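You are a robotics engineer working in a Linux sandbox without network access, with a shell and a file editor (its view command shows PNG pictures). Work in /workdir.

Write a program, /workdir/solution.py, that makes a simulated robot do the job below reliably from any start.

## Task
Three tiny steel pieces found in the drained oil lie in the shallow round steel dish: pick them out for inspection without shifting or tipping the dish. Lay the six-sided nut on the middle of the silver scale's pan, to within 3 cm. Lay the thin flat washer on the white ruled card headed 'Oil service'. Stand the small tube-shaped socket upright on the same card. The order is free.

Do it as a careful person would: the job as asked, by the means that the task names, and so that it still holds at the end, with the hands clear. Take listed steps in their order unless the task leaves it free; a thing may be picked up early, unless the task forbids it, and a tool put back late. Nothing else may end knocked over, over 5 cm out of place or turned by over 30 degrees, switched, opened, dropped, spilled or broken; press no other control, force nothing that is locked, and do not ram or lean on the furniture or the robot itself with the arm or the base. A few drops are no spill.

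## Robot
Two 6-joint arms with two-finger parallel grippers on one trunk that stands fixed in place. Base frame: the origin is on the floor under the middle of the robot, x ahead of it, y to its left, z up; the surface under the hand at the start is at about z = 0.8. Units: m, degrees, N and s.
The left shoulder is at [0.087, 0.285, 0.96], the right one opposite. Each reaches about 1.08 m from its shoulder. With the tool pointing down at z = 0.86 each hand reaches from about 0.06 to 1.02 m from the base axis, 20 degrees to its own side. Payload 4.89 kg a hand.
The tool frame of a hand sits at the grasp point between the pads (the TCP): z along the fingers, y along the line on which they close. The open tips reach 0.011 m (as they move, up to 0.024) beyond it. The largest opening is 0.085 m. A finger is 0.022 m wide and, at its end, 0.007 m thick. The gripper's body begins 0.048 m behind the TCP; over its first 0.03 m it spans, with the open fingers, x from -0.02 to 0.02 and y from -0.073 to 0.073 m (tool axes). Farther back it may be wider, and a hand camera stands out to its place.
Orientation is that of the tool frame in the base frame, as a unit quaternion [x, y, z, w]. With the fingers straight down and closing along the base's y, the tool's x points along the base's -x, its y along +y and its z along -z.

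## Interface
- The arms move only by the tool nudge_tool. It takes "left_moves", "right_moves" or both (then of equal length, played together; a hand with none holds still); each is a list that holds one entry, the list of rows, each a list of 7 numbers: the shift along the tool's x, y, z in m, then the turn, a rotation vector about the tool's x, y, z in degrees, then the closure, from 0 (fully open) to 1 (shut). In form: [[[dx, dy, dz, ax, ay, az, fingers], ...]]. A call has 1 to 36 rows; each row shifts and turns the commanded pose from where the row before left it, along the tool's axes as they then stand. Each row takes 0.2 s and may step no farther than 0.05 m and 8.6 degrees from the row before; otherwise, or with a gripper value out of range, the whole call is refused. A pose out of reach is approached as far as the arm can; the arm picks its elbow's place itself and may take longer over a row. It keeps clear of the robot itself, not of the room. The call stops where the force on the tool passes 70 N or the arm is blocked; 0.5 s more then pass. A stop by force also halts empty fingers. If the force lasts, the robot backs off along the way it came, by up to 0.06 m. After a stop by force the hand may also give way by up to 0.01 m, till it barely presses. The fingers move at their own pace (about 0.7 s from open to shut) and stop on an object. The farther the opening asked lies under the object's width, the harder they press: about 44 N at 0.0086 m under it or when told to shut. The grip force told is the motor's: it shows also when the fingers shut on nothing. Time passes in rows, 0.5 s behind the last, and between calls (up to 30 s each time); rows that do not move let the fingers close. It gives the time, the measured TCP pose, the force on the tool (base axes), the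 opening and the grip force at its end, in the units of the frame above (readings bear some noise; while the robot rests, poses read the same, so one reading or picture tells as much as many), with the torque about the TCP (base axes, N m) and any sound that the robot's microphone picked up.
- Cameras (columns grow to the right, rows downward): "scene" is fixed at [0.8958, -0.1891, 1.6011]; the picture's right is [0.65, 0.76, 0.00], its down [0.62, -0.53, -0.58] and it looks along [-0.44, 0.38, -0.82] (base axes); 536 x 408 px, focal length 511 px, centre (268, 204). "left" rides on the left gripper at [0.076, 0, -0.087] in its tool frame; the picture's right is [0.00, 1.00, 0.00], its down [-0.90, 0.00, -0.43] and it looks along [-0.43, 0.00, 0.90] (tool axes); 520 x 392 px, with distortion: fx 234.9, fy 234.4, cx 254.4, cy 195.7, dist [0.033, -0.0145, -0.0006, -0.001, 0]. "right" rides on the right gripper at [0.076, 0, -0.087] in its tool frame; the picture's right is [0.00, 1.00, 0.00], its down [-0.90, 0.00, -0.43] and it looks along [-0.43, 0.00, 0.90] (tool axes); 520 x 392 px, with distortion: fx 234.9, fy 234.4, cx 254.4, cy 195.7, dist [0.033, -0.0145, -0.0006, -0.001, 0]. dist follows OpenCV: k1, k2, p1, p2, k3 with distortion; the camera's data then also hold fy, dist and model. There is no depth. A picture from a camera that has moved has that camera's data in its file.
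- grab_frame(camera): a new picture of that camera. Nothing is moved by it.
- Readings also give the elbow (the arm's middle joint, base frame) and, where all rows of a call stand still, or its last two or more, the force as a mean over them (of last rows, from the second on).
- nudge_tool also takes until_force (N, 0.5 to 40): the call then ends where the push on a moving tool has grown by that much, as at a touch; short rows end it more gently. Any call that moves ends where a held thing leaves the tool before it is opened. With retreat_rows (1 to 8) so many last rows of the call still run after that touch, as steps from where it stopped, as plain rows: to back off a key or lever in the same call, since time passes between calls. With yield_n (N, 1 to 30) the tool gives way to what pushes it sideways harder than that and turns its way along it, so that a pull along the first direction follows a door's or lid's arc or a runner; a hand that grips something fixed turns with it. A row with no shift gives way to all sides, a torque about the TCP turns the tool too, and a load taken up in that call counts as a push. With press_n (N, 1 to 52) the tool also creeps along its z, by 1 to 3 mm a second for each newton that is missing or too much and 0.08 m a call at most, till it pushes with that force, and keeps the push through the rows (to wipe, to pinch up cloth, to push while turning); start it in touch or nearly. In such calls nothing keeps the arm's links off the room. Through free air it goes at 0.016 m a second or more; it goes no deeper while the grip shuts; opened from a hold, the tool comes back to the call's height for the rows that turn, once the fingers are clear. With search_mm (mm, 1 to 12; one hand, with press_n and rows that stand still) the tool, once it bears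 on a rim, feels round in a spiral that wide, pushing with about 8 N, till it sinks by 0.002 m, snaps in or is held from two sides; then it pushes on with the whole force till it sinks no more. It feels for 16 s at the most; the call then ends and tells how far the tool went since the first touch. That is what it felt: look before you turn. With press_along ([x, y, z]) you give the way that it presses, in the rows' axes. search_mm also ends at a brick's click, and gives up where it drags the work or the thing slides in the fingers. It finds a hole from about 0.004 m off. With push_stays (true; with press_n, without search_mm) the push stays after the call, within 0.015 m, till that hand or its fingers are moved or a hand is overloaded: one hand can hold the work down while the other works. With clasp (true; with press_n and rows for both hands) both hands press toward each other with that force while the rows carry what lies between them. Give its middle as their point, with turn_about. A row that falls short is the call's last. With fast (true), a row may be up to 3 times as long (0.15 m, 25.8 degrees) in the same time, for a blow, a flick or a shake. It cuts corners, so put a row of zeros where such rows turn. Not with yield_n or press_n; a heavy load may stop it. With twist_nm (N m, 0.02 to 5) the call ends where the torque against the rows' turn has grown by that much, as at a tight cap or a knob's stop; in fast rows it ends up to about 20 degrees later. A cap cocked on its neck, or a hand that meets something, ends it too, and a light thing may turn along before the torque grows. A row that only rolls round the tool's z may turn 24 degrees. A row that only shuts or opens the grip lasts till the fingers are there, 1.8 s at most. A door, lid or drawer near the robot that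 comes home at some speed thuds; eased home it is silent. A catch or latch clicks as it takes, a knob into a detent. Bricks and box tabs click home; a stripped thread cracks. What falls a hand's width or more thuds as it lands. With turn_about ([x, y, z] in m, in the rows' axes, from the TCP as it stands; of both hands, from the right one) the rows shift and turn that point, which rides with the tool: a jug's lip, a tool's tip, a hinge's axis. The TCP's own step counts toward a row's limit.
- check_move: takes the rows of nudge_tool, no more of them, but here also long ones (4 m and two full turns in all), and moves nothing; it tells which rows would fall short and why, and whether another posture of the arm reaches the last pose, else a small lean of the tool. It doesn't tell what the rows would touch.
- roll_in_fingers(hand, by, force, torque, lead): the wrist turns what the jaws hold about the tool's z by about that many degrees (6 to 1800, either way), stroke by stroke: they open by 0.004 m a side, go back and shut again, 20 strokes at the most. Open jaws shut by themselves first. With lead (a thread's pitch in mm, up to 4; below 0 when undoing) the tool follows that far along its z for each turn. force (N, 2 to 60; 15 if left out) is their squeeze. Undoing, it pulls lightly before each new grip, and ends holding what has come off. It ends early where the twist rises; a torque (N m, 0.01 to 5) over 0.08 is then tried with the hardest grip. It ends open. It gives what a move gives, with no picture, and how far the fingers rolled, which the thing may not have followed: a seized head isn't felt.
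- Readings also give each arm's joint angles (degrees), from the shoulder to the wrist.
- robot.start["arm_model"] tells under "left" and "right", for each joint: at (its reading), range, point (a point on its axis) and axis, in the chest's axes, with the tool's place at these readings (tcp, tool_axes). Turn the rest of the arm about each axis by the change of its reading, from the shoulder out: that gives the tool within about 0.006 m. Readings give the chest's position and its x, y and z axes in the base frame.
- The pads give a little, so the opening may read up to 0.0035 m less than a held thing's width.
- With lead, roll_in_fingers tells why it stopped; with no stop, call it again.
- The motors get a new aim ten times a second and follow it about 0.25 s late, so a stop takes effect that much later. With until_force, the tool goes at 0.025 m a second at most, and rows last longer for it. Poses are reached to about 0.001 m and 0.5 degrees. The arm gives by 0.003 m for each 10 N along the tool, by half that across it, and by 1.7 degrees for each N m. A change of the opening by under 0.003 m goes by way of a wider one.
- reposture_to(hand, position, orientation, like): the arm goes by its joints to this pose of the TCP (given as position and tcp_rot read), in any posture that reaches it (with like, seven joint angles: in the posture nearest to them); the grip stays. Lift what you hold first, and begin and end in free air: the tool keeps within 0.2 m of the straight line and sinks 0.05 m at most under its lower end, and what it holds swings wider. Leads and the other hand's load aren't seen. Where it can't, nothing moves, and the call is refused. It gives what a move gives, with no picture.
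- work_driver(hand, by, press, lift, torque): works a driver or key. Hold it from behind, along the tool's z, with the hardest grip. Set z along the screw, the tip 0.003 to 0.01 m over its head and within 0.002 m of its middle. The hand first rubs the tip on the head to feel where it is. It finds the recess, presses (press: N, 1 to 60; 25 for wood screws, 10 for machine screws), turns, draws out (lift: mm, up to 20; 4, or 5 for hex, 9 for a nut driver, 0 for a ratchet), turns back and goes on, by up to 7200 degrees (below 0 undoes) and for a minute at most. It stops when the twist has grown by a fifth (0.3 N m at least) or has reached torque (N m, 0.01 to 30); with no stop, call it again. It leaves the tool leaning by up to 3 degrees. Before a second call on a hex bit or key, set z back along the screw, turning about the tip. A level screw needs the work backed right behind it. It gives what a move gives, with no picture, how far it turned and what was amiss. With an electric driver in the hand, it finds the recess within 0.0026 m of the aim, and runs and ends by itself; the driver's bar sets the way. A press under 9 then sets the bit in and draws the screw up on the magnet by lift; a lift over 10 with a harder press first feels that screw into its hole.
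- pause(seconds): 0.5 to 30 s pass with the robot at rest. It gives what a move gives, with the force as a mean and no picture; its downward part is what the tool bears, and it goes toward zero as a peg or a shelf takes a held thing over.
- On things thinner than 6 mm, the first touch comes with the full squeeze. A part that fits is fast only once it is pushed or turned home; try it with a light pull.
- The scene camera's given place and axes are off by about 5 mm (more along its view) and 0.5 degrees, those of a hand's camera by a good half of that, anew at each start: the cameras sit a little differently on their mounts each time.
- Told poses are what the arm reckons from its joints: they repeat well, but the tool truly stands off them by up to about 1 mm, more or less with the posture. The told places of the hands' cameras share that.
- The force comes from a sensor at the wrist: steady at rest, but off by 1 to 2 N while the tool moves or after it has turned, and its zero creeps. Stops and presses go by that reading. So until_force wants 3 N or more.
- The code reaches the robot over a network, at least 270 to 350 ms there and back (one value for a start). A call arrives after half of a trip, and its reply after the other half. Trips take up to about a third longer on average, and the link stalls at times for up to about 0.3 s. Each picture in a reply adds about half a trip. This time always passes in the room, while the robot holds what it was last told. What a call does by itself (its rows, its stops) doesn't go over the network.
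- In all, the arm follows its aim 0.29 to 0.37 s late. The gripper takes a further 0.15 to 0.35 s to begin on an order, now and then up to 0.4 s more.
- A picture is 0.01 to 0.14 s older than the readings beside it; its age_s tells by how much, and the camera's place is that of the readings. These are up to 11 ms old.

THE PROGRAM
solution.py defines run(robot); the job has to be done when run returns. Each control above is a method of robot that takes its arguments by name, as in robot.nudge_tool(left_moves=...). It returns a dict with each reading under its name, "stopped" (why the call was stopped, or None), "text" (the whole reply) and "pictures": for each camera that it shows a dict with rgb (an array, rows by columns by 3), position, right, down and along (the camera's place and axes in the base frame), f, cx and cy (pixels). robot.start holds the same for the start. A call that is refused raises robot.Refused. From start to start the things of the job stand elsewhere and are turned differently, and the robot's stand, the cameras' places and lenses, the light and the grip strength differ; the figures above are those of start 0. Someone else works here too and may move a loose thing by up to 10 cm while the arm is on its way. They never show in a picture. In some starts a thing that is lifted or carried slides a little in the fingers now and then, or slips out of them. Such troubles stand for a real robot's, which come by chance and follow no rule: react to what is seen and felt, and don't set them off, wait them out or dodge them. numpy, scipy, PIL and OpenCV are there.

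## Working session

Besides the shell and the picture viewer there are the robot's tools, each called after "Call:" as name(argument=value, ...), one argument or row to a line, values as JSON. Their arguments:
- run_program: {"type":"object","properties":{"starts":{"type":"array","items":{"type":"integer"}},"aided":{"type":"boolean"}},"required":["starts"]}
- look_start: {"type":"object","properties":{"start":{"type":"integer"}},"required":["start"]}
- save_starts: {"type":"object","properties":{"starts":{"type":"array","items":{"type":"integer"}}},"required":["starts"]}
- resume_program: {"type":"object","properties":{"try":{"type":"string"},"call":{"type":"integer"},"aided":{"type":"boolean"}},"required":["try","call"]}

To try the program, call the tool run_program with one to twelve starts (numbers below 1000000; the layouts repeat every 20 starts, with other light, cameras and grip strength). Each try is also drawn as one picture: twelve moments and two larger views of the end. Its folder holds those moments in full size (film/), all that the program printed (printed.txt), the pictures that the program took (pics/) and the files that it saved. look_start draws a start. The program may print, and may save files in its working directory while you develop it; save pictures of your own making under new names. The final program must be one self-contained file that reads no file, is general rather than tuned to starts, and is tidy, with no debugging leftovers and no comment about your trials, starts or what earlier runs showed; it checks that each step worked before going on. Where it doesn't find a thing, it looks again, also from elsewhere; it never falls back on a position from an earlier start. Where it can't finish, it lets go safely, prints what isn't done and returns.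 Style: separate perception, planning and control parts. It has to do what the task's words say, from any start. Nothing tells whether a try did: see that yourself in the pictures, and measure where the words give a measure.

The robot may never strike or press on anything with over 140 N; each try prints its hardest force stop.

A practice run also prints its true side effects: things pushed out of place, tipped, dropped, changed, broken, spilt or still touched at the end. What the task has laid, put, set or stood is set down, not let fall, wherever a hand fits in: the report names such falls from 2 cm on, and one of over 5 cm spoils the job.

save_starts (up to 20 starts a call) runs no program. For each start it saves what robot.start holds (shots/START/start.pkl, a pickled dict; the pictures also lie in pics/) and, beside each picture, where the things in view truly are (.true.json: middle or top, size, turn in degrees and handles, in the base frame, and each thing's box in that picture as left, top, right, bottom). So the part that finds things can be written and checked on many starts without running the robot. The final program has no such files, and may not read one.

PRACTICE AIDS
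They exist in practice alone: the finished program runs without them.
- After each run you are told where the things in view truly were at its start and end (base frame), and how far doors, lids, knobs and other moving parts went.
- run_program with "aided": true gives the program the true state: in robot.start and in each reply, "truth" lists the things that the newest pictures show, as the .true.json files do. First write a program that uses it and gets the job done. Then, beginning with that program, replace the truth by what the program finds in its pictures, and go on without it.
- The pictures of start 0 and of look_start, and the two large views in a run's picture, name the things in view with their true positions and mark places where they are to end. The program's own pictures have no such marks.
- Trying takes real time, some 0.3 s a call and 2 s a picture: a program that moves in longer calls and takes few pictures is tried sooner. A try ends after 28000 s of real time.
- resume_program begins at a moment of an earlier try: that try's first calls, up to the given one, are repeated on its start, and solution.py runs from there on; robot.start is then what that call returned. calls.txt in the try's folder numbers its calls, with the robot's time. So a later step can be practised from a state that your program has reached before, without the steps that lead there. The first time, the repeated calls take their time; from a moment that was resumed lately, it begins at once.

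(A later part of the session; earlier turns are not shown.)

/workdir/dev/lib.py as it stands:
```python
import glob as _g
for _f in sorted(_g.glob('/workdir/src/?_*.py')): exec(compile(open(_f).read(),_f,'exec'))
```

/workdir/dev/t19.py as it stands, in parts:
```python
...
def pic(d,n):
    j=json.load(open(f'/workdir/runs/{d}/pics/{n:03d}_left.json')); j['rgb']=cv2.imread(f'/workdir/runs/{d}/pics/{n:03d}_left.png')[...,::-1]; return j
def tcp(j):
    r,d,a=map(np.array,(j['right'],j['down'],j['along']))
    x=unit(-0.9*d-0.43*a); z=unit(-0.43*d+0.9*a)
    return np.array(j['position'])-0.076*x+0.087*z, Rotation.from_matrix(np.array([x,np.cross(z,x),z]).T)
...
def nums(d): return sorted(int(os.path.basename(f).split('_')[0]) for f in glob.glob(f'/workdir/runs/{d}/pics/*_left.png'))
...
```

Call:
run_program(
  starts=[52,53,54,55,56,57,58,59,60,61],
)

```text
start 52: the program ran to its end; ended at 223 s after 95 calls; force stops 0; side effects: none; picture: runs/023_start52/film.png
truly, at the start (base frame, m): nut middle [0.533, 0.075, 0.818], turned -90.0 degrees; kitchen scale pan top [0.791, 0.25, 0.818], turned -90.0 degrees; washer middle [0.553, 0.125, 0.815], turned -90.0 degrees; index card middle [0.52, 0.33, 0.801], turned 148.0 degrees; wrench socket middle [0.503, 0.115, 0.828], turned -90.0 degrees; steel parts dish middle [0.533, 0.1, 0.821], turned -90.0 degrees; measuring jug middle [0.773, 0.47, 0.872], turned 110.0 degrees; short tape strip middle [0.787, -0.21, 0.868], turned -93.0 degrees; long tape strip middle [0.838, -0.202, 0.868], turned -93.0 degrees; kitchen scale tare button middle [0.687, 0.195, 0.819], slid to -0.0 (shut 0.0, open 0.002); taped engine oil bottle middle [0.845, -0.183, 0.835], turned -93.0 degrees;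 kinked tape strip middle [0.862, -0.212, 0.867], turned -93.0 degrees; oil type note middle [0.761, -0.284, 0.8], its own corners [[0.739, -0.236, 0.8], [0.738, -0.332, 0.802], [0.783, -0.332, 0.8], [0.784, -0.237, 0.8]], 100% lying open; kitchen scale middle [0.773, 0.25, 0.809], turned -90.0 degrees
truly, at the end (base frame, m): nut middle [0.791, 0.249, 0.822], turned -120.0 degrees; kitchen scale pan top [0.791, 0.25, 0.818], turned -90.0 degrees; washer middle [0.539, 0.318, 0.803], turned -136.0 degrees; index card middle [0.52, 0.33, 0.801], turned 148.0 degrees; wrench socket middle [0.501, 0.341, 0.816], turned -55.0 degrees; steel parts dish middle [0.533, 0.1, 0.821], turned -90.0 degrees; kitchen scale tare button middle [0.687, 0.195, 0.819], slid to -0.0 (shut 0.0, open 0.002); kitchen scale middle [0.773, 0.25, 0.809], turned -90.0 degrees; measuring jug middle [0.773, 0.47, 0.872], turned 110.0 degrees
truly, parts that move: kitchen scale tare button slides from 0 (shut) to 2 (open) mm: -0 at the start, -0 to -0 on the way, -0 at the end
Done: the socket on the card.
Done: the nut on the scale.
Done: the washer on the card.

start 53: the program ran to its end; ended at 208 s after 95 calls; force stops 0; side effects: none; picture: runs/023_start53/film.png
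truly, at the start (base frame, m): nut middle [0.53, 0.054, 0.818], turned -90.0 degrees; kitchen scale pan top [0.788, 0.229, 0.818], turned -90.0 degrees; washer middle [0.55, 0.104, 0.815], turned -90.0 degrees; index card middle [0.503, 0.252, 0.801], turned -59.0 degrees; wrench socket middle [0.5, 0.094, 0.828], turned -90.0 degrees; steel parts dish middle [0.53, 0.079, 0.821], turned -90.0 degrees; short tape strip middle [0.737, -0.26, 0.868], turned -93.0 degrees; long tape strip middle [0.788, -0.252, 0.868], turned -93.0 degrees; taped engine oil bottle middle [0.795, -0.233, 0.835], turned -93.0 degrees; kinked tape strip middle [0.812, -0.262, 0.867], turned -93.0 degrees; oil type note middle [0.711, -0.334, 0.8], its own corners [[0.689, -0.286, 0.8], [0.688, -0.382, 0.802], [0.733, -0.383, 0.8], [0.734, -0.287, 0.8]], 100% lying open; kitchen scale tare button middle [0.684, 0.174, 0.819], slid to -0.0 (shut 0.0, open 0.002); long funnel middle [0.784, -0.358, 0.824], turned 118.0 degrees; measuring jug middle [0.77, 0.449, 0.872], turned 110.0 degrees; oil bottle cap middle [0.907, -0.224, 0.835], turned -93.0 degrees
truly, at the end (base frame, m): nut middle [0.788, 0.229, 0.822], turned -61.0 degrees; kitchen scale pan top [0.788, 0.229, 0.818], turned -90.0 degrees; washer middle [0.515, 0.234, 0.803], turned -149.0 degrees; index card middle [0.503, 0.252, 0.801], turned -59.0 degrees; wrench socket middle [0.49, 0.271, 0.816], turned -55.0 degrees; steel parts dish middle [0.53, 0.079, 0.821], turned -90.0 degrees; kitchen scale tare button middle [0.684, 0.174, 0.819], slid to -0.0 (shut 0.0, open 0.002); kitchen scale middle [0.77, 0.229, 0.809], turned -90.0 degrees; measuring jug middle [0.77, 0.449, 0.872], turned 110.0 degrees; oil type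 note middle [0.711, -0.334, 0.8], its own corners [[0.689, -0.286, 0.8], [0.688, -0.382, 0.802], [0.733, -0.383, 0.8], [0.734, -0.287, 0.8]], 100% lying open; short tape strip middle [0.737, -0.26, 0.868], turned -93.0 degrees
truly, parts that move: kitchen scale tare button slides from 0 (shut) to 2 (open) mm: -0 at the start, -0 to -0 on the way, -0 at the end
Done: the socket on the card.
Done: the nut on the scale.
Done: the washer on the card.

start 54: the program ran to its end; ended at 502 s after 217 calls; force stops 0; side effects: none; picture: runs/023_start54/film.png
truly, at the start (base frame, m): nut middle [0.53, 0.017, 0.818], turned -90.0 degrees; kitchen scale pan top [0.788, 0.192, 0.818], turned -90.0 degrees; washer middle [0.55, 0.067, 0.815], turned -90.0 degrees; index card middle [0.568, 0.276, 0.801], turned 75.0 degrees; wrench socket middle [0.5, 0.057, 0.828], turned -90.0 degrees; steel parts dish middle [0.53, 0.042, 0.821], turned -90.0 degrees; short tape strip middle [0.737, -0.21, 0.868], turned -93.0 degrees; measuring jug middle [0.77, 0.413, 0.872], turned 110.0 degrees; long tape strip middle [0.788, -0.202, 0.868], turned -93.0 degrees; taped engine oil bottle middle [0.795, -0.183, 0.835], turned -93.0 degrees; kinked tape strip middle [0.812, -0.212, 0.867], turned -93.0 degrees; oil type note middle [0.711, -0.284, 0.8], its own corners [[0.689, -0.236, 0.8], [0.688, -0.332, 0.802], [0.733, -0.333, 0.8], [0.734, -0.237, 0.8]], 100% lying open; kitchen scale tare button middle [0.684, 0.137, 0.819], slid to -0.0 (shut 0.0, open 0.002); long funnel middle [0.784, -0.308, 0.824], turned 118.0 degrees; kitchen scale middle [0.77, 0.192, 0.809], turned -90.0 degrees; oil bottle cap middle [0.907, -0.174, 0.835], turned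 -93.0 degrees
truly, at the end (base frame, m): nut middle [0.789, 0.191, 0.822], turned -60.0 degrees; kitchen scale pan top [0.788, 0.192, 0.818], turned -90.0 degrees; washer middle [0.562, 0.255, 0.803], turned -139.0 degrees; index card middle [0.566, 0.276, 0.801], turned 75.0 degrees; wrench socket middle [0.571, 0.297, 0.816], turned 20.0 degrees; steel parts dish middle [0.53, 0.042, 0.821], turned -90.0 degrees; measuring jug middle [0.77, 0.413, 0.872], turned 110.0 degrees; kitchen scale tare button middle [0.684, 0.137, 0.819], slid to -0.0 (shut 0.0, open 0.002); kitchen scale middle [0.77, 0.192, 0.809], turned -90.0 degrees; oil type note middle [0.711, -0.284, 0.8], its own corners [[0.689, -0.236, 0.8], [0.688, -0.332, 0.802], [0.733, -0.333, 0.8], [0.734, -0.237, 0.8]], 100% lying open
truly, parts that move: kitchen scale tare button slides from 0 (shut) to 2 (open) mm: -0 at the start, -0 to -0 on the way, -0 at the end
Trying again: the socket slipped out of the fingers.
Done: the socket on the card.
Done: the nut on the scale.
Done: the washer on the card.

start 55: the program ran to its end; ended at 268 s after 114 calls; force stops 0; side effects: none; picture: runs/023_start55/film.png
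truly, at the start (base frame, m): nut middle [0.55, 0.075, 0.818], turned -90.0 degrees; kitchen scale pan top [0.808, 0.25, 0.818], turned -90.0 degrees; washer middle [0.57, 0.125, 0.815], turned -90.0 degrees; index card middle [0.387, 0.365, 0.801], turned 170.0 degrees; wrench socket middle [0.52, 0.115, 0.828], turned -90.0 degrees; steel parts dish middle [0.55, 0.1, 0.821], turned -90.0 degrees; short tape strip middle [0.687, -0.21, 0.868], turned -93.0 degrees; long tape strip middle [0.738, -0.202, 0.868], turned -93.0 degrees; taped engine oil bottle middle [0.745, -0.183, 0.835], turned -93.0 degrees; kinked tape strip middle [0.762, -0.212, 0.867], turned -93.0 degrees; oil type note middle [0.661, -0.284, 0.8], its own corners [[0.639, -0.236, 0.8], [0.638, -0.332, 0.802], [0.683, -0.333, 0.8], [0.684, -0.237, 0.8]], 100% lying open; kitchen scale tare button middle [0.704, 0.195, 0.819], slid to -0.0 (shut 0.0, open 0.002); long funnel middle [0.734, -0.308, 0.824], turned 118.0 degrees; oil bottle cap middle [0.857, -0.174, 0.835], turned -93.0 degrees
truly, at the end (base frame, m): nut middle [0.81, 0.249, 0.822], turned -180.0 degrees; kitchen scale pan top [0.808, 0.25, 0.818], turned -90.0 degrees; washer middle [0.408, 0.36, 0.803], turned -131.0 degrees; index card middle [0.387, 0.365, 0.801], turned 170.0 degrees; wrench socket middle [0.364, 0.368, 0.816], turned -54.0 degrees; steel parts dish middle [0.55, 0.1, 0.821], turned -90.0 degrees; kitchen scale tare button middle [0.704, 0.195, 0.819], slid to -0.0 (shut 0.0, open 0.002); oil type note middle [0.661, -0.284, 0.8], its own corners [[0.639, -0.236, 0.8], [0.638, -0.332, 0.802], [0.683, -0.333, 0.8], [0.684, -0.237, 0.8]], 100% lying open; measuring jug middle [0.79, 0.47, 0.872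], turned 110.0 degrees; short tape strip middle [0.687, -0.21, 0.868], turned -93.0 degrees
truly, parts that move: kitchen scale tare button slides from 0 (shut) to 2 (open) mm: -0 at the start, -0 to -0 on the way, -0 at the end
Trying again: the socket slipped out of the fingers.
Done: the socket on the card.
Done: the nut on the scale.
Done: the washer on the card.

start 56: the program ran to its end; ended at 228 s after 96 calls; force stops 0; side effects: none; picture: runs/023_start56/film.png
truly, at the start (base frame, m): nut middle [0.625, 0.075, 0.818], turned -90.0 degrees; kitchen scale pan top [0.883, 0.25, 0.818], turned -90.0 degrees; washer middle [0.645, 0.125, 0.815], turned -90.0 degrees; index card middle [0.558, 0.374, 0.801], turned 45.0 degrees; wrench socket middle [0.595, 0.115, 0.828], turned -90.0 degrees; steel parts dish middle [0.625, 0.1, 0.821], turned -90.0 degrees; short tape strip middle [0.787, -0.21, 0.868], turned -93.0 degrees; long tape strip middle [0.838, -0.202, 0.868], turned -93.0 degrees; taped engine oil bottle middle [0.845, -0.183, 0.835], turned -93.0 degrees; oil type note middle [0.761, -0.284, 0.8], its own corners [[0.739, -0.236, 0.8], [0.738, -0.332, 0.802], [0.783, -0.333, 0.8], [0.784, -0.237, 0.8]], 100% lying open; kinked tape strip middle [0.862, -0.212, 0.867], turned -93.0 degrees; long funnel middle [0.834, -0.308, 0.824], turned 118.0 degrees; measuring jug middle [0.865, 0.47, 0.872], turned 110.0 degrees; kitchen scale tare button middle [0.779, 0.195, 0.819], slid to -0.0 (shut 0.0, open 0.002)
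truly, at the end (base frame, m): nut middle [0.884, 0.248, 0.822], turned -180.0 degrees; kitchen scale pan top [0.883, 0.25, 0.818], turned -90.0 degrees; washer middle [0.541, 0.358, 0.803], turned -131.0 degrees; index card middle [0.558, 0.374, 0.801], turned 45.0 degrees; wrench socket middle [0.573, 0.388, 0.816], turned -55.0 degrees; steel parts dish middle [0.625, 0.1, 0.821], turned -90.0 degrees; kitchen scale tare button middle [0.779, 0.195, 0.819], slid to -0.0 (shut 0.0, open 0.002); measuring jug middle [0.865, 0.47, 0.872], turned 110.0 degrees; kitchen scale middle [0.865, 0.25, 0.809], turned -90.0 degrees
truly, parts that move: kitchen scale tare button slides from 0 (shut) to 2 (open) mm: -0 at the start, -0 to -0 on the way, -0 at the end
Done: the socket on the card.
Done: the nut on the scale.
Done: the washer on the card.

start 57: the program ran to its end; ended at 223 s after 99 calls; force stops 0; side effects: none; picture: runs/023_start57/film.png
truly, at the start (base frame, m): nut middle [0.53, -0.009, 0.818], turned -90.0 degrees; kitchen scale pan top [0.788, 0.166, 0.818], turned -90.0 degrees; washer middle [0.55, 0.041, 0.815], turned -90.0 degrees; index card middle [0.55, 0.283, 0.801], turned 158.0 degrees; wrench socket middle [0.5, 0.031, 0.828], turned -90.0 degrees; steel parts dish middle [0.53, 0.016, 0.821], turned -90.0 degrees; measuring jug middle [0.77, 0.386, 0.872], turned 110.0 degrees; short tape strip middle [0.737, -0.26, 0.868], turned -93.0 degrees; long tape strip middle [0.788, -0.252, 0.868], turned -93.0 degrees; kitchen scale tare button middle [0.684, 0.111, 0.819], slid to -0.0 (shut 0.0, open 0.002); taped engine oil bottle middle [0.795, -0.233, 0.835], turned -93.0 degrees; kinked tape strip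 middle [0.812, -0.262, 0.867], turned -93.0 degrees; kitchen scale middle [0.77, 0.166, 0.809], turned -90.0 degrees; oil type note middle [0.711, -0.334, 0.8], its own corners [[0.689, -0.286, 0.8], [0.688, -0.382, 0.802], [0.733, -0.382, 0.8], [0.734, -0.287, 0.8]], 100% lying open; long funnel middle [0.784, -0.357, 0.824], turned 118.0 degrees
truly, at the end (base frame, m): nut middle [0.787, 0.166, 0.822], turned -60.0 degrees; kitchen scale pan top [0.788, 0.166, 0.818], turned -90.0 degrees; washer middle [0.571, 0.275, 0.803], turned -140.0 degrees; index card middle [0.55, 0.283, 0.801], turned 158.0 degrees; wrench socket middle [0.531, 0.291, 0.816], turned -54.0 degrees; steel parts dish middle [0.53, 0.016, 0.821], turned -90.0 degrees; kitchen scale tare button middle [0.684, 0.111, 0.819], slid to -0.0 (shut 0.0, open 0.002); measuring jug middle [0.77, 0.386, 0.872], turned 110.0 degrees; kitchen scale middle [0.77, 0.166, 0.809], turned -90.0 degrees; oil type note middle [0.711, -0.334, 0.8], its own corners [[0.689, -0.286, 0.8], [0.688, -0.382, 0.802], [0.733, -0.382, 0.8], [0.734, -0.287, 0.8]], 100% lying open; short tape strip middle [0.737, -0.26, 0.868], turned -93.0 degrees
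truly, parts that move: kitchen scale tare button slides from 0 (shut) to 2 (open) mm: -0 at the start, -0 to -0 on the way, -0 at the end
Done: the socket on the card.
Done: the nut on the scale.
Done: the washer on the card.

start 58: the program ran to its end; ended at 215 s after 95 calls; force stops 0; side effects: none; picture: runs/023_start58/film.png
truly, at the start (base frame, m): nut middle [0.58, -0.048, 0.818], turned -90.0 degrees; kitchen scale pan top [0.838, 0.127, 0.818], turned -90.0 degrees; washer middle [0.6, 0.002, 0.815], turned -90.0 degrees; index card middle [0.632, 0.191, 0.801], turned 94.0 degrees; wrench socket middle [0.55, -0.008, 0.828], turned -90.0 degrees; steel parts dish middle [0.58, -0.023, 0.821], turned -90.0 degrees; short tape strip middle [0.787, -0.26, 0.868], turned -93.0 degrees; long tape strip middle [0.838, -0.252, 0.868], turned -93.0 degrees; oil type note middle [0.761, -0.334, 0.8], its own corners [[0.739, -0.286, 0.8], [0.738, -0.382, 0.802], [0.783, -0.383, 0.8], [0.784, -0.287, 0.8]], 100% lying open; taped engine oil bottle middle [0.845, -0.233, 0.835], turned -93.0 degrees; measuring jug middle [0.82, 0.347, 0.872], turned 110.0 degrees; kinked tape strip middle [0.862, -0.262, 0.867], turned -93.0 degrees; kitchen scale tare button middle [0.734, 0.072, 0.819], slid to -0.0 (shut 0.0, open 0.002); long funnel middle [0.834, -0.358, 0.824], turned 118.0 degrees
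truly, at the end (base frame, m): nut middle [0.838, 0.128, 0.822], turned 180.0 degrees; kitchen scale pan top [0.838, 0.127, 0.818], turned -90.0 degrees; washer middle [0.633, 0.169, 0.803], turned -173.0 degrees; index card middle [0.632, 0.191, 0.801], turned 94.0 degrees; wrench socket middle [0.63, 0.213, 0.816], turned -44.0 degrees; steel parts dish middle [0.58, -0.023, 0.821], turned -90.0 degrees; measuring jug middle [0.82, 0.347, 0.872], turned 110.0 degrees; kitchen scale tare button middle [0.734, 0.072, 0.819], slid to -0.0 (shut 0.0, open 0.002); kitchen scale middle [0.82, 0.127, 0.809], turned -90.0 degrees
truly, parts that move: kitchen scale tare button slides from 0 (shut) to 2 (open) mm: -0 at the start, -0 to -0 on the way, -0 at the end
Done: the socket on the card.
Done: the nut on the scale.
Done: the washer on the card.

start 59: the program ran to its end; ended at 222 s after 95 calls; force stops 0; side effects: none; picture: runs/023_start59/film.png
truly, at the start (base frame, m): nut middle [0.53, -0.057, 0.818], turned -90.0 degrees; kitchen scale pan top [0.788, 0.118, 0.818], turned -90.0 degrees; washer middle [0.55, -0.007, 0.815], turned -90.0 degrees; index card middle [0.579, 0.34, 0.801], turned -152.0 degrees; wrench socket middle [0.5, -0.017, 0.828], turned -90.0 degrees; steel parts dish middle [0.53, -0.032, 0.821], turned -90.0 degrees; measuring jug middle [0.77, 0.338, 0.872], turned 110.0 degrees; short tape strip middle [0.737, -0.26, 0.868], turned -93.0 degrees; long tape strip middle [0.788, -0.252, 0.868], turned -93.0 degrees; taped engine oil bottle middle [0.795, -0.233, 0.835], turned -93.0 degrees; kinked tape strip middle [0.812, -0.262, 0.867], turned -93.0 degrees; oil type note middle [0.711, -0.334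, 0.8], its own corners [[0.689, -0.286, 0.8], [0.688, -0.382, 0.802], [0.733, -0.383, 0.8], [0.734, -0.287, 0.8]], 100% lying open; kitchen scale tare button middle [0.684, 0.063, 0.819], slid to -0.0 (shut 0.0, open 0.002); kitchen scale middle [0.77, 0.118, 0.809], turned -90.0 degrees; long funnel middle [0.784, -0.358, 0.824], turned 118.0 degrees
truly, at the end (base frame, m): nut middle [0.789, 0.119, 0.822], turned 0.0 degrees; kitchen scale pan top [0.788, 0.118, 0.818], turned -90.0 degrees; washer middle [0.559, 0.33, 0.803], turned -81.0 degrees; index card middle [0.579, 0.34, 0.801], turned -152.0 degrees; wrench socket middle [0.598, 0.35, 0.816], turned -79.0 degrees; steel parts dish middle [0.53, -0.032, 0.821], turned -90.0 degrees; measuring jug middle [0.77, 0.338, 0.872], turned 110.0 degrees; kitchen scale tare button middle [0.684, 0.063, 0.819], slid to -0.0 (shut 0.0, open 0.002); kitchen scale middle [0.77, 0.118, 0.809], turned -90.0 degrees; oil type note middle [0.711, -0.334, 0.8], its own corners [[0.689, -0.286, 0.8], [0.688, -0.382, 0.802], [0.733, -0.383, 0.8], [0.734, -0.287, 0.8]], 100% lying open; short tape strip middle [0.737, -0.26, 0.868], turned -93.0 degrees
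truly, parts that move: kitchen scale tare button slides from 0 (shut) to 2 (open) mm: -0 at the start, -0 to -0 on the way, -0 at the end
Done: the socket on the card.
Done: the nut on the scale.
Done: the washer on the card.

start 60: the program ran to its end; ended at 212 s after 95 calls; force stops 0; side effects: none; picture: runs/023_start60/film.png
truly, at the start (base frame, m): nut middle [0.511, 0.025, 0.818], turned -90.0 degrees; kitchen scale pan top [0.769, 0.2, 0.818], turned -90.0 degrees; washer middle [0.531, 0.075, 0.815], turned -90.0 degrees; index card middle [0.528, 0.28, 0.801], turned -14.0 degrees; wrench socket middle [0.481, 0.065, 0.828], turned -90.0 degrees; steel parts dish middle [0.511, 0.05, 0.821], turned -90.0 degrees; short tape strip middle [0.687, -0.26, 0.868], turned -93.0 degrees; taped engine oil bottle middle [0.745, -0.233, 0.835], turned -93.0 degrees; kitchen scale tare button middle [0.665, 0.145, 0.819], slid to -0.0 (shut 0.0, open 0.002); measuring jug middle [0.751, 0.42, 0.872], turned 110.0 degrees; oil type note middle [0.661, -0.334, 0.8], its own corners [[0.639, -0.286, 0.8], [0.638, -0.382, 0.802], [0.683, -0.383, 0.8], [0.684, -0.287, 0.8]], 100% lying open; oil bottle cap middle [0.857, -0.224, 0.835], turned -93.0 degrees; long funnel middle [0.734, -0.358, 0.824], turned 118.0 degrees; kitchen scale middle [0.751, 0.2, 0.809], turned -90.0 degrees
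truly, at the end (base frame, m): nut middle [0.77, 0.2, 0.822], turned -179.0 degrees; kitchen scale pan top [0.769, 0.2, 0.818], turned -90.0 degrees; washer middle [0.549, 0.276, 0.803], turned -131.0 degrees; index card middle [0.528, 0.28, 0.801], turned -14.0 degrees; wrench socket middle [0.507, 0.286, 0.816], turned -79.0 degrees; steel parts dish middle [0.511, 0.05, 0.821], turned -90.0 degrees; kitchen scale tare button middle [0.665, 0.145, 0.819], slid to -0.0 (shut 0.0, open 0.002); kitchen scale middle [0.751, 0.2, 0.809], turned -90.0 degrees; measuring jug middle [0.751, 0.42, 0.872], turned 110.0 degrees; oil type note middle [0.661, -0.334, 0.8], its own corners [[0.639, -0.286, 0.8], [0.638, -0.382, 0.802], [0.683, -0.383, 0.8], [0.684, -0.287, 0.8]], 100% lying open; long tape strip middle [0.738, -0.252, 0.868], turned -93.0 degrees
truly, parts that move: kitchen scale tare button slides from 0 (shut) to 2 (open) mm: -0 at the start, -0 to -0 on the way, -0 at the end
Done: the socket on the card.
Done: the nut on the scale.
Done: the washer on the card.

start 61: the program ran to its end; ended at 258 s after 115 calls; force stops 0; side effects: none; picture: runs/023_start61/film.png
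truly, at the start (base frame, m): nut middle [0.57, 0.025, 0.818], turned -90.0 degrees; kitchen scale pan top [0.828, 0.2, 0.818], turned -90.0 degrees; washer middle [0.59, 0.075, 0.815], turned -90.0 degrees; index card middle [0.488, 0.366, 0.801], turned 164.0 degrees; wrench socket middle [0.54, 0.065, 0.828], turned -90.0 degrees; steel parts dish middle [0.57, 0.05, 0.821], turned -90.0 degrees; short tape strip middle [0.737, -0.26, 0.868], turned -93.0 degrees; long tape strip middle [0.788, -0.252, 0.868], turned -93.0 degrees; taped engine oil bottle middle [0.795, -0.233, 0.835], turned -93.0 degrees; kinked tape strip middle [0.812, -0.262, 0.867], turned -93.0 degrees; measuring jug middle [0.81, 0.42, 0.872], turned 110.0 degrees; oil type note middle [0.711, -0.334, 0.8], its own corners [[0.689, -0.286, 0.8], [0.688, -0.382, 0.802], [0.733, -0.383, 0.8], [0.734, -0.287, 0.8]], 100% lying open; kitchen scale tare button middle [0.724, 0.145, 0.819], slid to -0.0 (shut 0.0, open 0.002); long funnel middle [0.784, -0.358, 0.824], turned 118.0 degrees; oil bottle cap middle [0.907, -0.224, 0.835], turned -93.0 degrees; kitchen scale middle [0.81, 0.2, 0.809], turned -90.0 degrees
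truly, at the end (base frame, m): nut middle [0.828, 0.201, 0.822], turned -120.0 degrees; kitchen scale pan top [0.828, 0.2, 0.818], turned -90.0 degrees; washer middle [0.51, 0.36, 0.803], turned -45.0 degrees; index card middle [0.488, 0.366, 0.801], turned 164.0 degrees; wrench socket middle [0.468, 0.372, 0.816], turned -56.0 degrees; steel parts dish middle [0.57, 0.05, 0.821], turned -90.0 degrees; measuring jug middle [0.81, 0.42, 0.872], turned 110.0 degrees; kitchen scale tare button middle [0.724, 0.145, 0.819], slid to -0.0 (shut 0.0, open 0.002); kitchen scale middle [0.81, 0.2, 0.809], turned -90.0 degrees; oil type note middle [0.711, -0.334, 0.8], its own corners [[0.689, -0.286, 0.8], [0.688, -0.382, 0.802], [0.733, -0.383, 0.8], [0.734, -0.287, 0.8]], 100% lying open; short tape strip middle [0.737, -0.26, 0.868], turned -93.0 degrees
truly, parts that move: kitchen scale tare button slides from 0 (shut) to 2 (open) mm: -0 at the start, -0 to -0 on the way, -0 at the end
Trying again: the hand did not arrive (stopped in row 14 (left hand): the held thing left the tool; the commanded pose is now the measured one).
Done: the socket on the card.
Done: the nut on the scale.
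Done: the washer on the card.
```

```bash
cd /workdir/dev; python - <<'EOF'
from t19 import *
def im(d,n,lab=None): return cv2.putText(cv2.resize(cv2.imread(f'/workdir/runs/{d}/pics/{n:03d}_left.png')[20:260,130:390],(140,129),interpolation=3),f'{d[-2:]}:{n}',(2,12),0,0.42,(0,255,255),1)
D=[f'023_start{s}' for s in range(52,62)]
rows=[[im(d,nums(d)[-2]) for d in D],[im(d,nums(d)[-5]) for d in D]]
d='023_start61'; N=nums(d); rows.append([im(d,n) for n in N[26:36]])
print([ (n,*np.round(tcp(pic(d,n))[0],3).tolist()) for n in N[26:33]])
d='023_start54'; N=nums(d); print(len(N)); rows.append([im(d,n) for n in N[12:62:5]]); rows.append([im(d,n) for n in N[62:92:3]])
print([ (n,*np.round(tcp(pic(d,n))[0],2).tolist()) for n in N[11:72:3]])
cv2.imwrite('m.png',np.vstack([np.hstack(r) for r in rows]))
EOF
```

```text
[(96, 0.547, 0.259, 1.03), (98, 0.591, 0.196, 0.877), (100, 0.58, 0.167, 0.877), (103, 0.57, 0.138, 0.877), (106, 0.561, 0.175, 0.858), (109, 0.561, 0.175, 0.833), (113, 0.509, 0.361, 0.864)]
85
[(32, 0.5, 0.06, 0.85), (48, 0.6, 0.32, 0.88), (56, 0.58, 0.28, 1.03), (63, 0.57, 0.27, 0.88), (76, 0.57, 0.3, 0.87), (89, 0.59, 0.31, 0.88), (97, 0.61, 0.29, 0.83), (112, 0.55, 0.07, 0.88), (124, 0.79, 0.19, 0.88), (135, 0.55, 0.04, 0.88), (143, 0.55, 0.07, 0.85), (157, 0.62, 0.33, 0.88), (164, 0.6, 0.29, 1.03), (170, 0.48, 0.12, 0.88), (177, 0.63, 0.18, 0.88), (183, 0.59, 0.12, 0.88), (190, 0.58, 0.32, 0.88), (196, 0.6, 0.23, 0.88), (203, 0.56, 0.24, 0.88), (210, 0.69, 0.25, 0.88), (216, 0.63, 0.26, 0.88)]Traceback (most recent call last):
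  File "<stdin>", line 9, in <module>
    return _nx.concatenate(arrs, 0, dtype=dtype, casting=casting)
           ~~~~~~~~~~~~~~~^^^^^^^^^^^^^^^^^^^^^^^^^^^^^^^^^^^^^^^
ValueError: all the input array dimensions except for the concatenation axis must match exactly, but along dimension 1, the array at index 0 has size 1400 and the array at index 4 has size 1120
```

View /workdir/dev/m.png

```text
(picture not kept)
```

```bash
cd /workdir/dev; python - <<'EOF'
from t19 import *
def im(d,n,lab=None): return cv2.putText(cv2.resize(cv2.imread(f'/workdir/runs/{d}/pics/{n:03d}_left.png')[20:260,130:390],(140,129),interpolation=3),f'{d[-2:]}:{n}',(2,12),0,0.42,(0,255,255),1)
D=[f'023_start{s}' for s in range(52,62)]
rows=[[im(d,nums(d)[-2]) for d in D],[im(d,nums(d)[-5]) for d in D]]
d='023_start61'; N=nums(d); rows.append([im(d,n) for n in N[24:34]])
d='023_start54'; N=nums(d); rows.append([im(d,n) for n in N[12:32:2]]); rows.append([im(d,n) for n in N[42:50]+N[72:77:3]])
cv2.imwrite('m.png',np.vstack([np.hstack(r) for r in rows]))
print([ (n,*np.round(tcp(pic(d,n))[0],3).tolist()) for n in N[42:50]+N[70:77]])
EOF
```

```text
[(148, 0.563, 0.255, 0.863), (153, 0.562, 0.255, 0.866), (157, 0.617, 0.326, 0.878), (159, 0.617, 0.294, 0.877), (161, 0.616, 0.264, 0.878), (164, 0.602, 0.294, 1.029), (166, 0.479, 0.184, 0.877), (168, 0.48, 0.153, 0.877), (214, 0.577, 0.278, 1.029), (216, 0.633, 0.261, 0.878), (218, 0.633, 0.291, 0.877), (221, 0.633, 0.322, 0.878), (224, 0.662, 0.261, 0.86), (226, 0.636, 0.277, 0.834), (237, 0.563, 0.252, 0.875)]
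```

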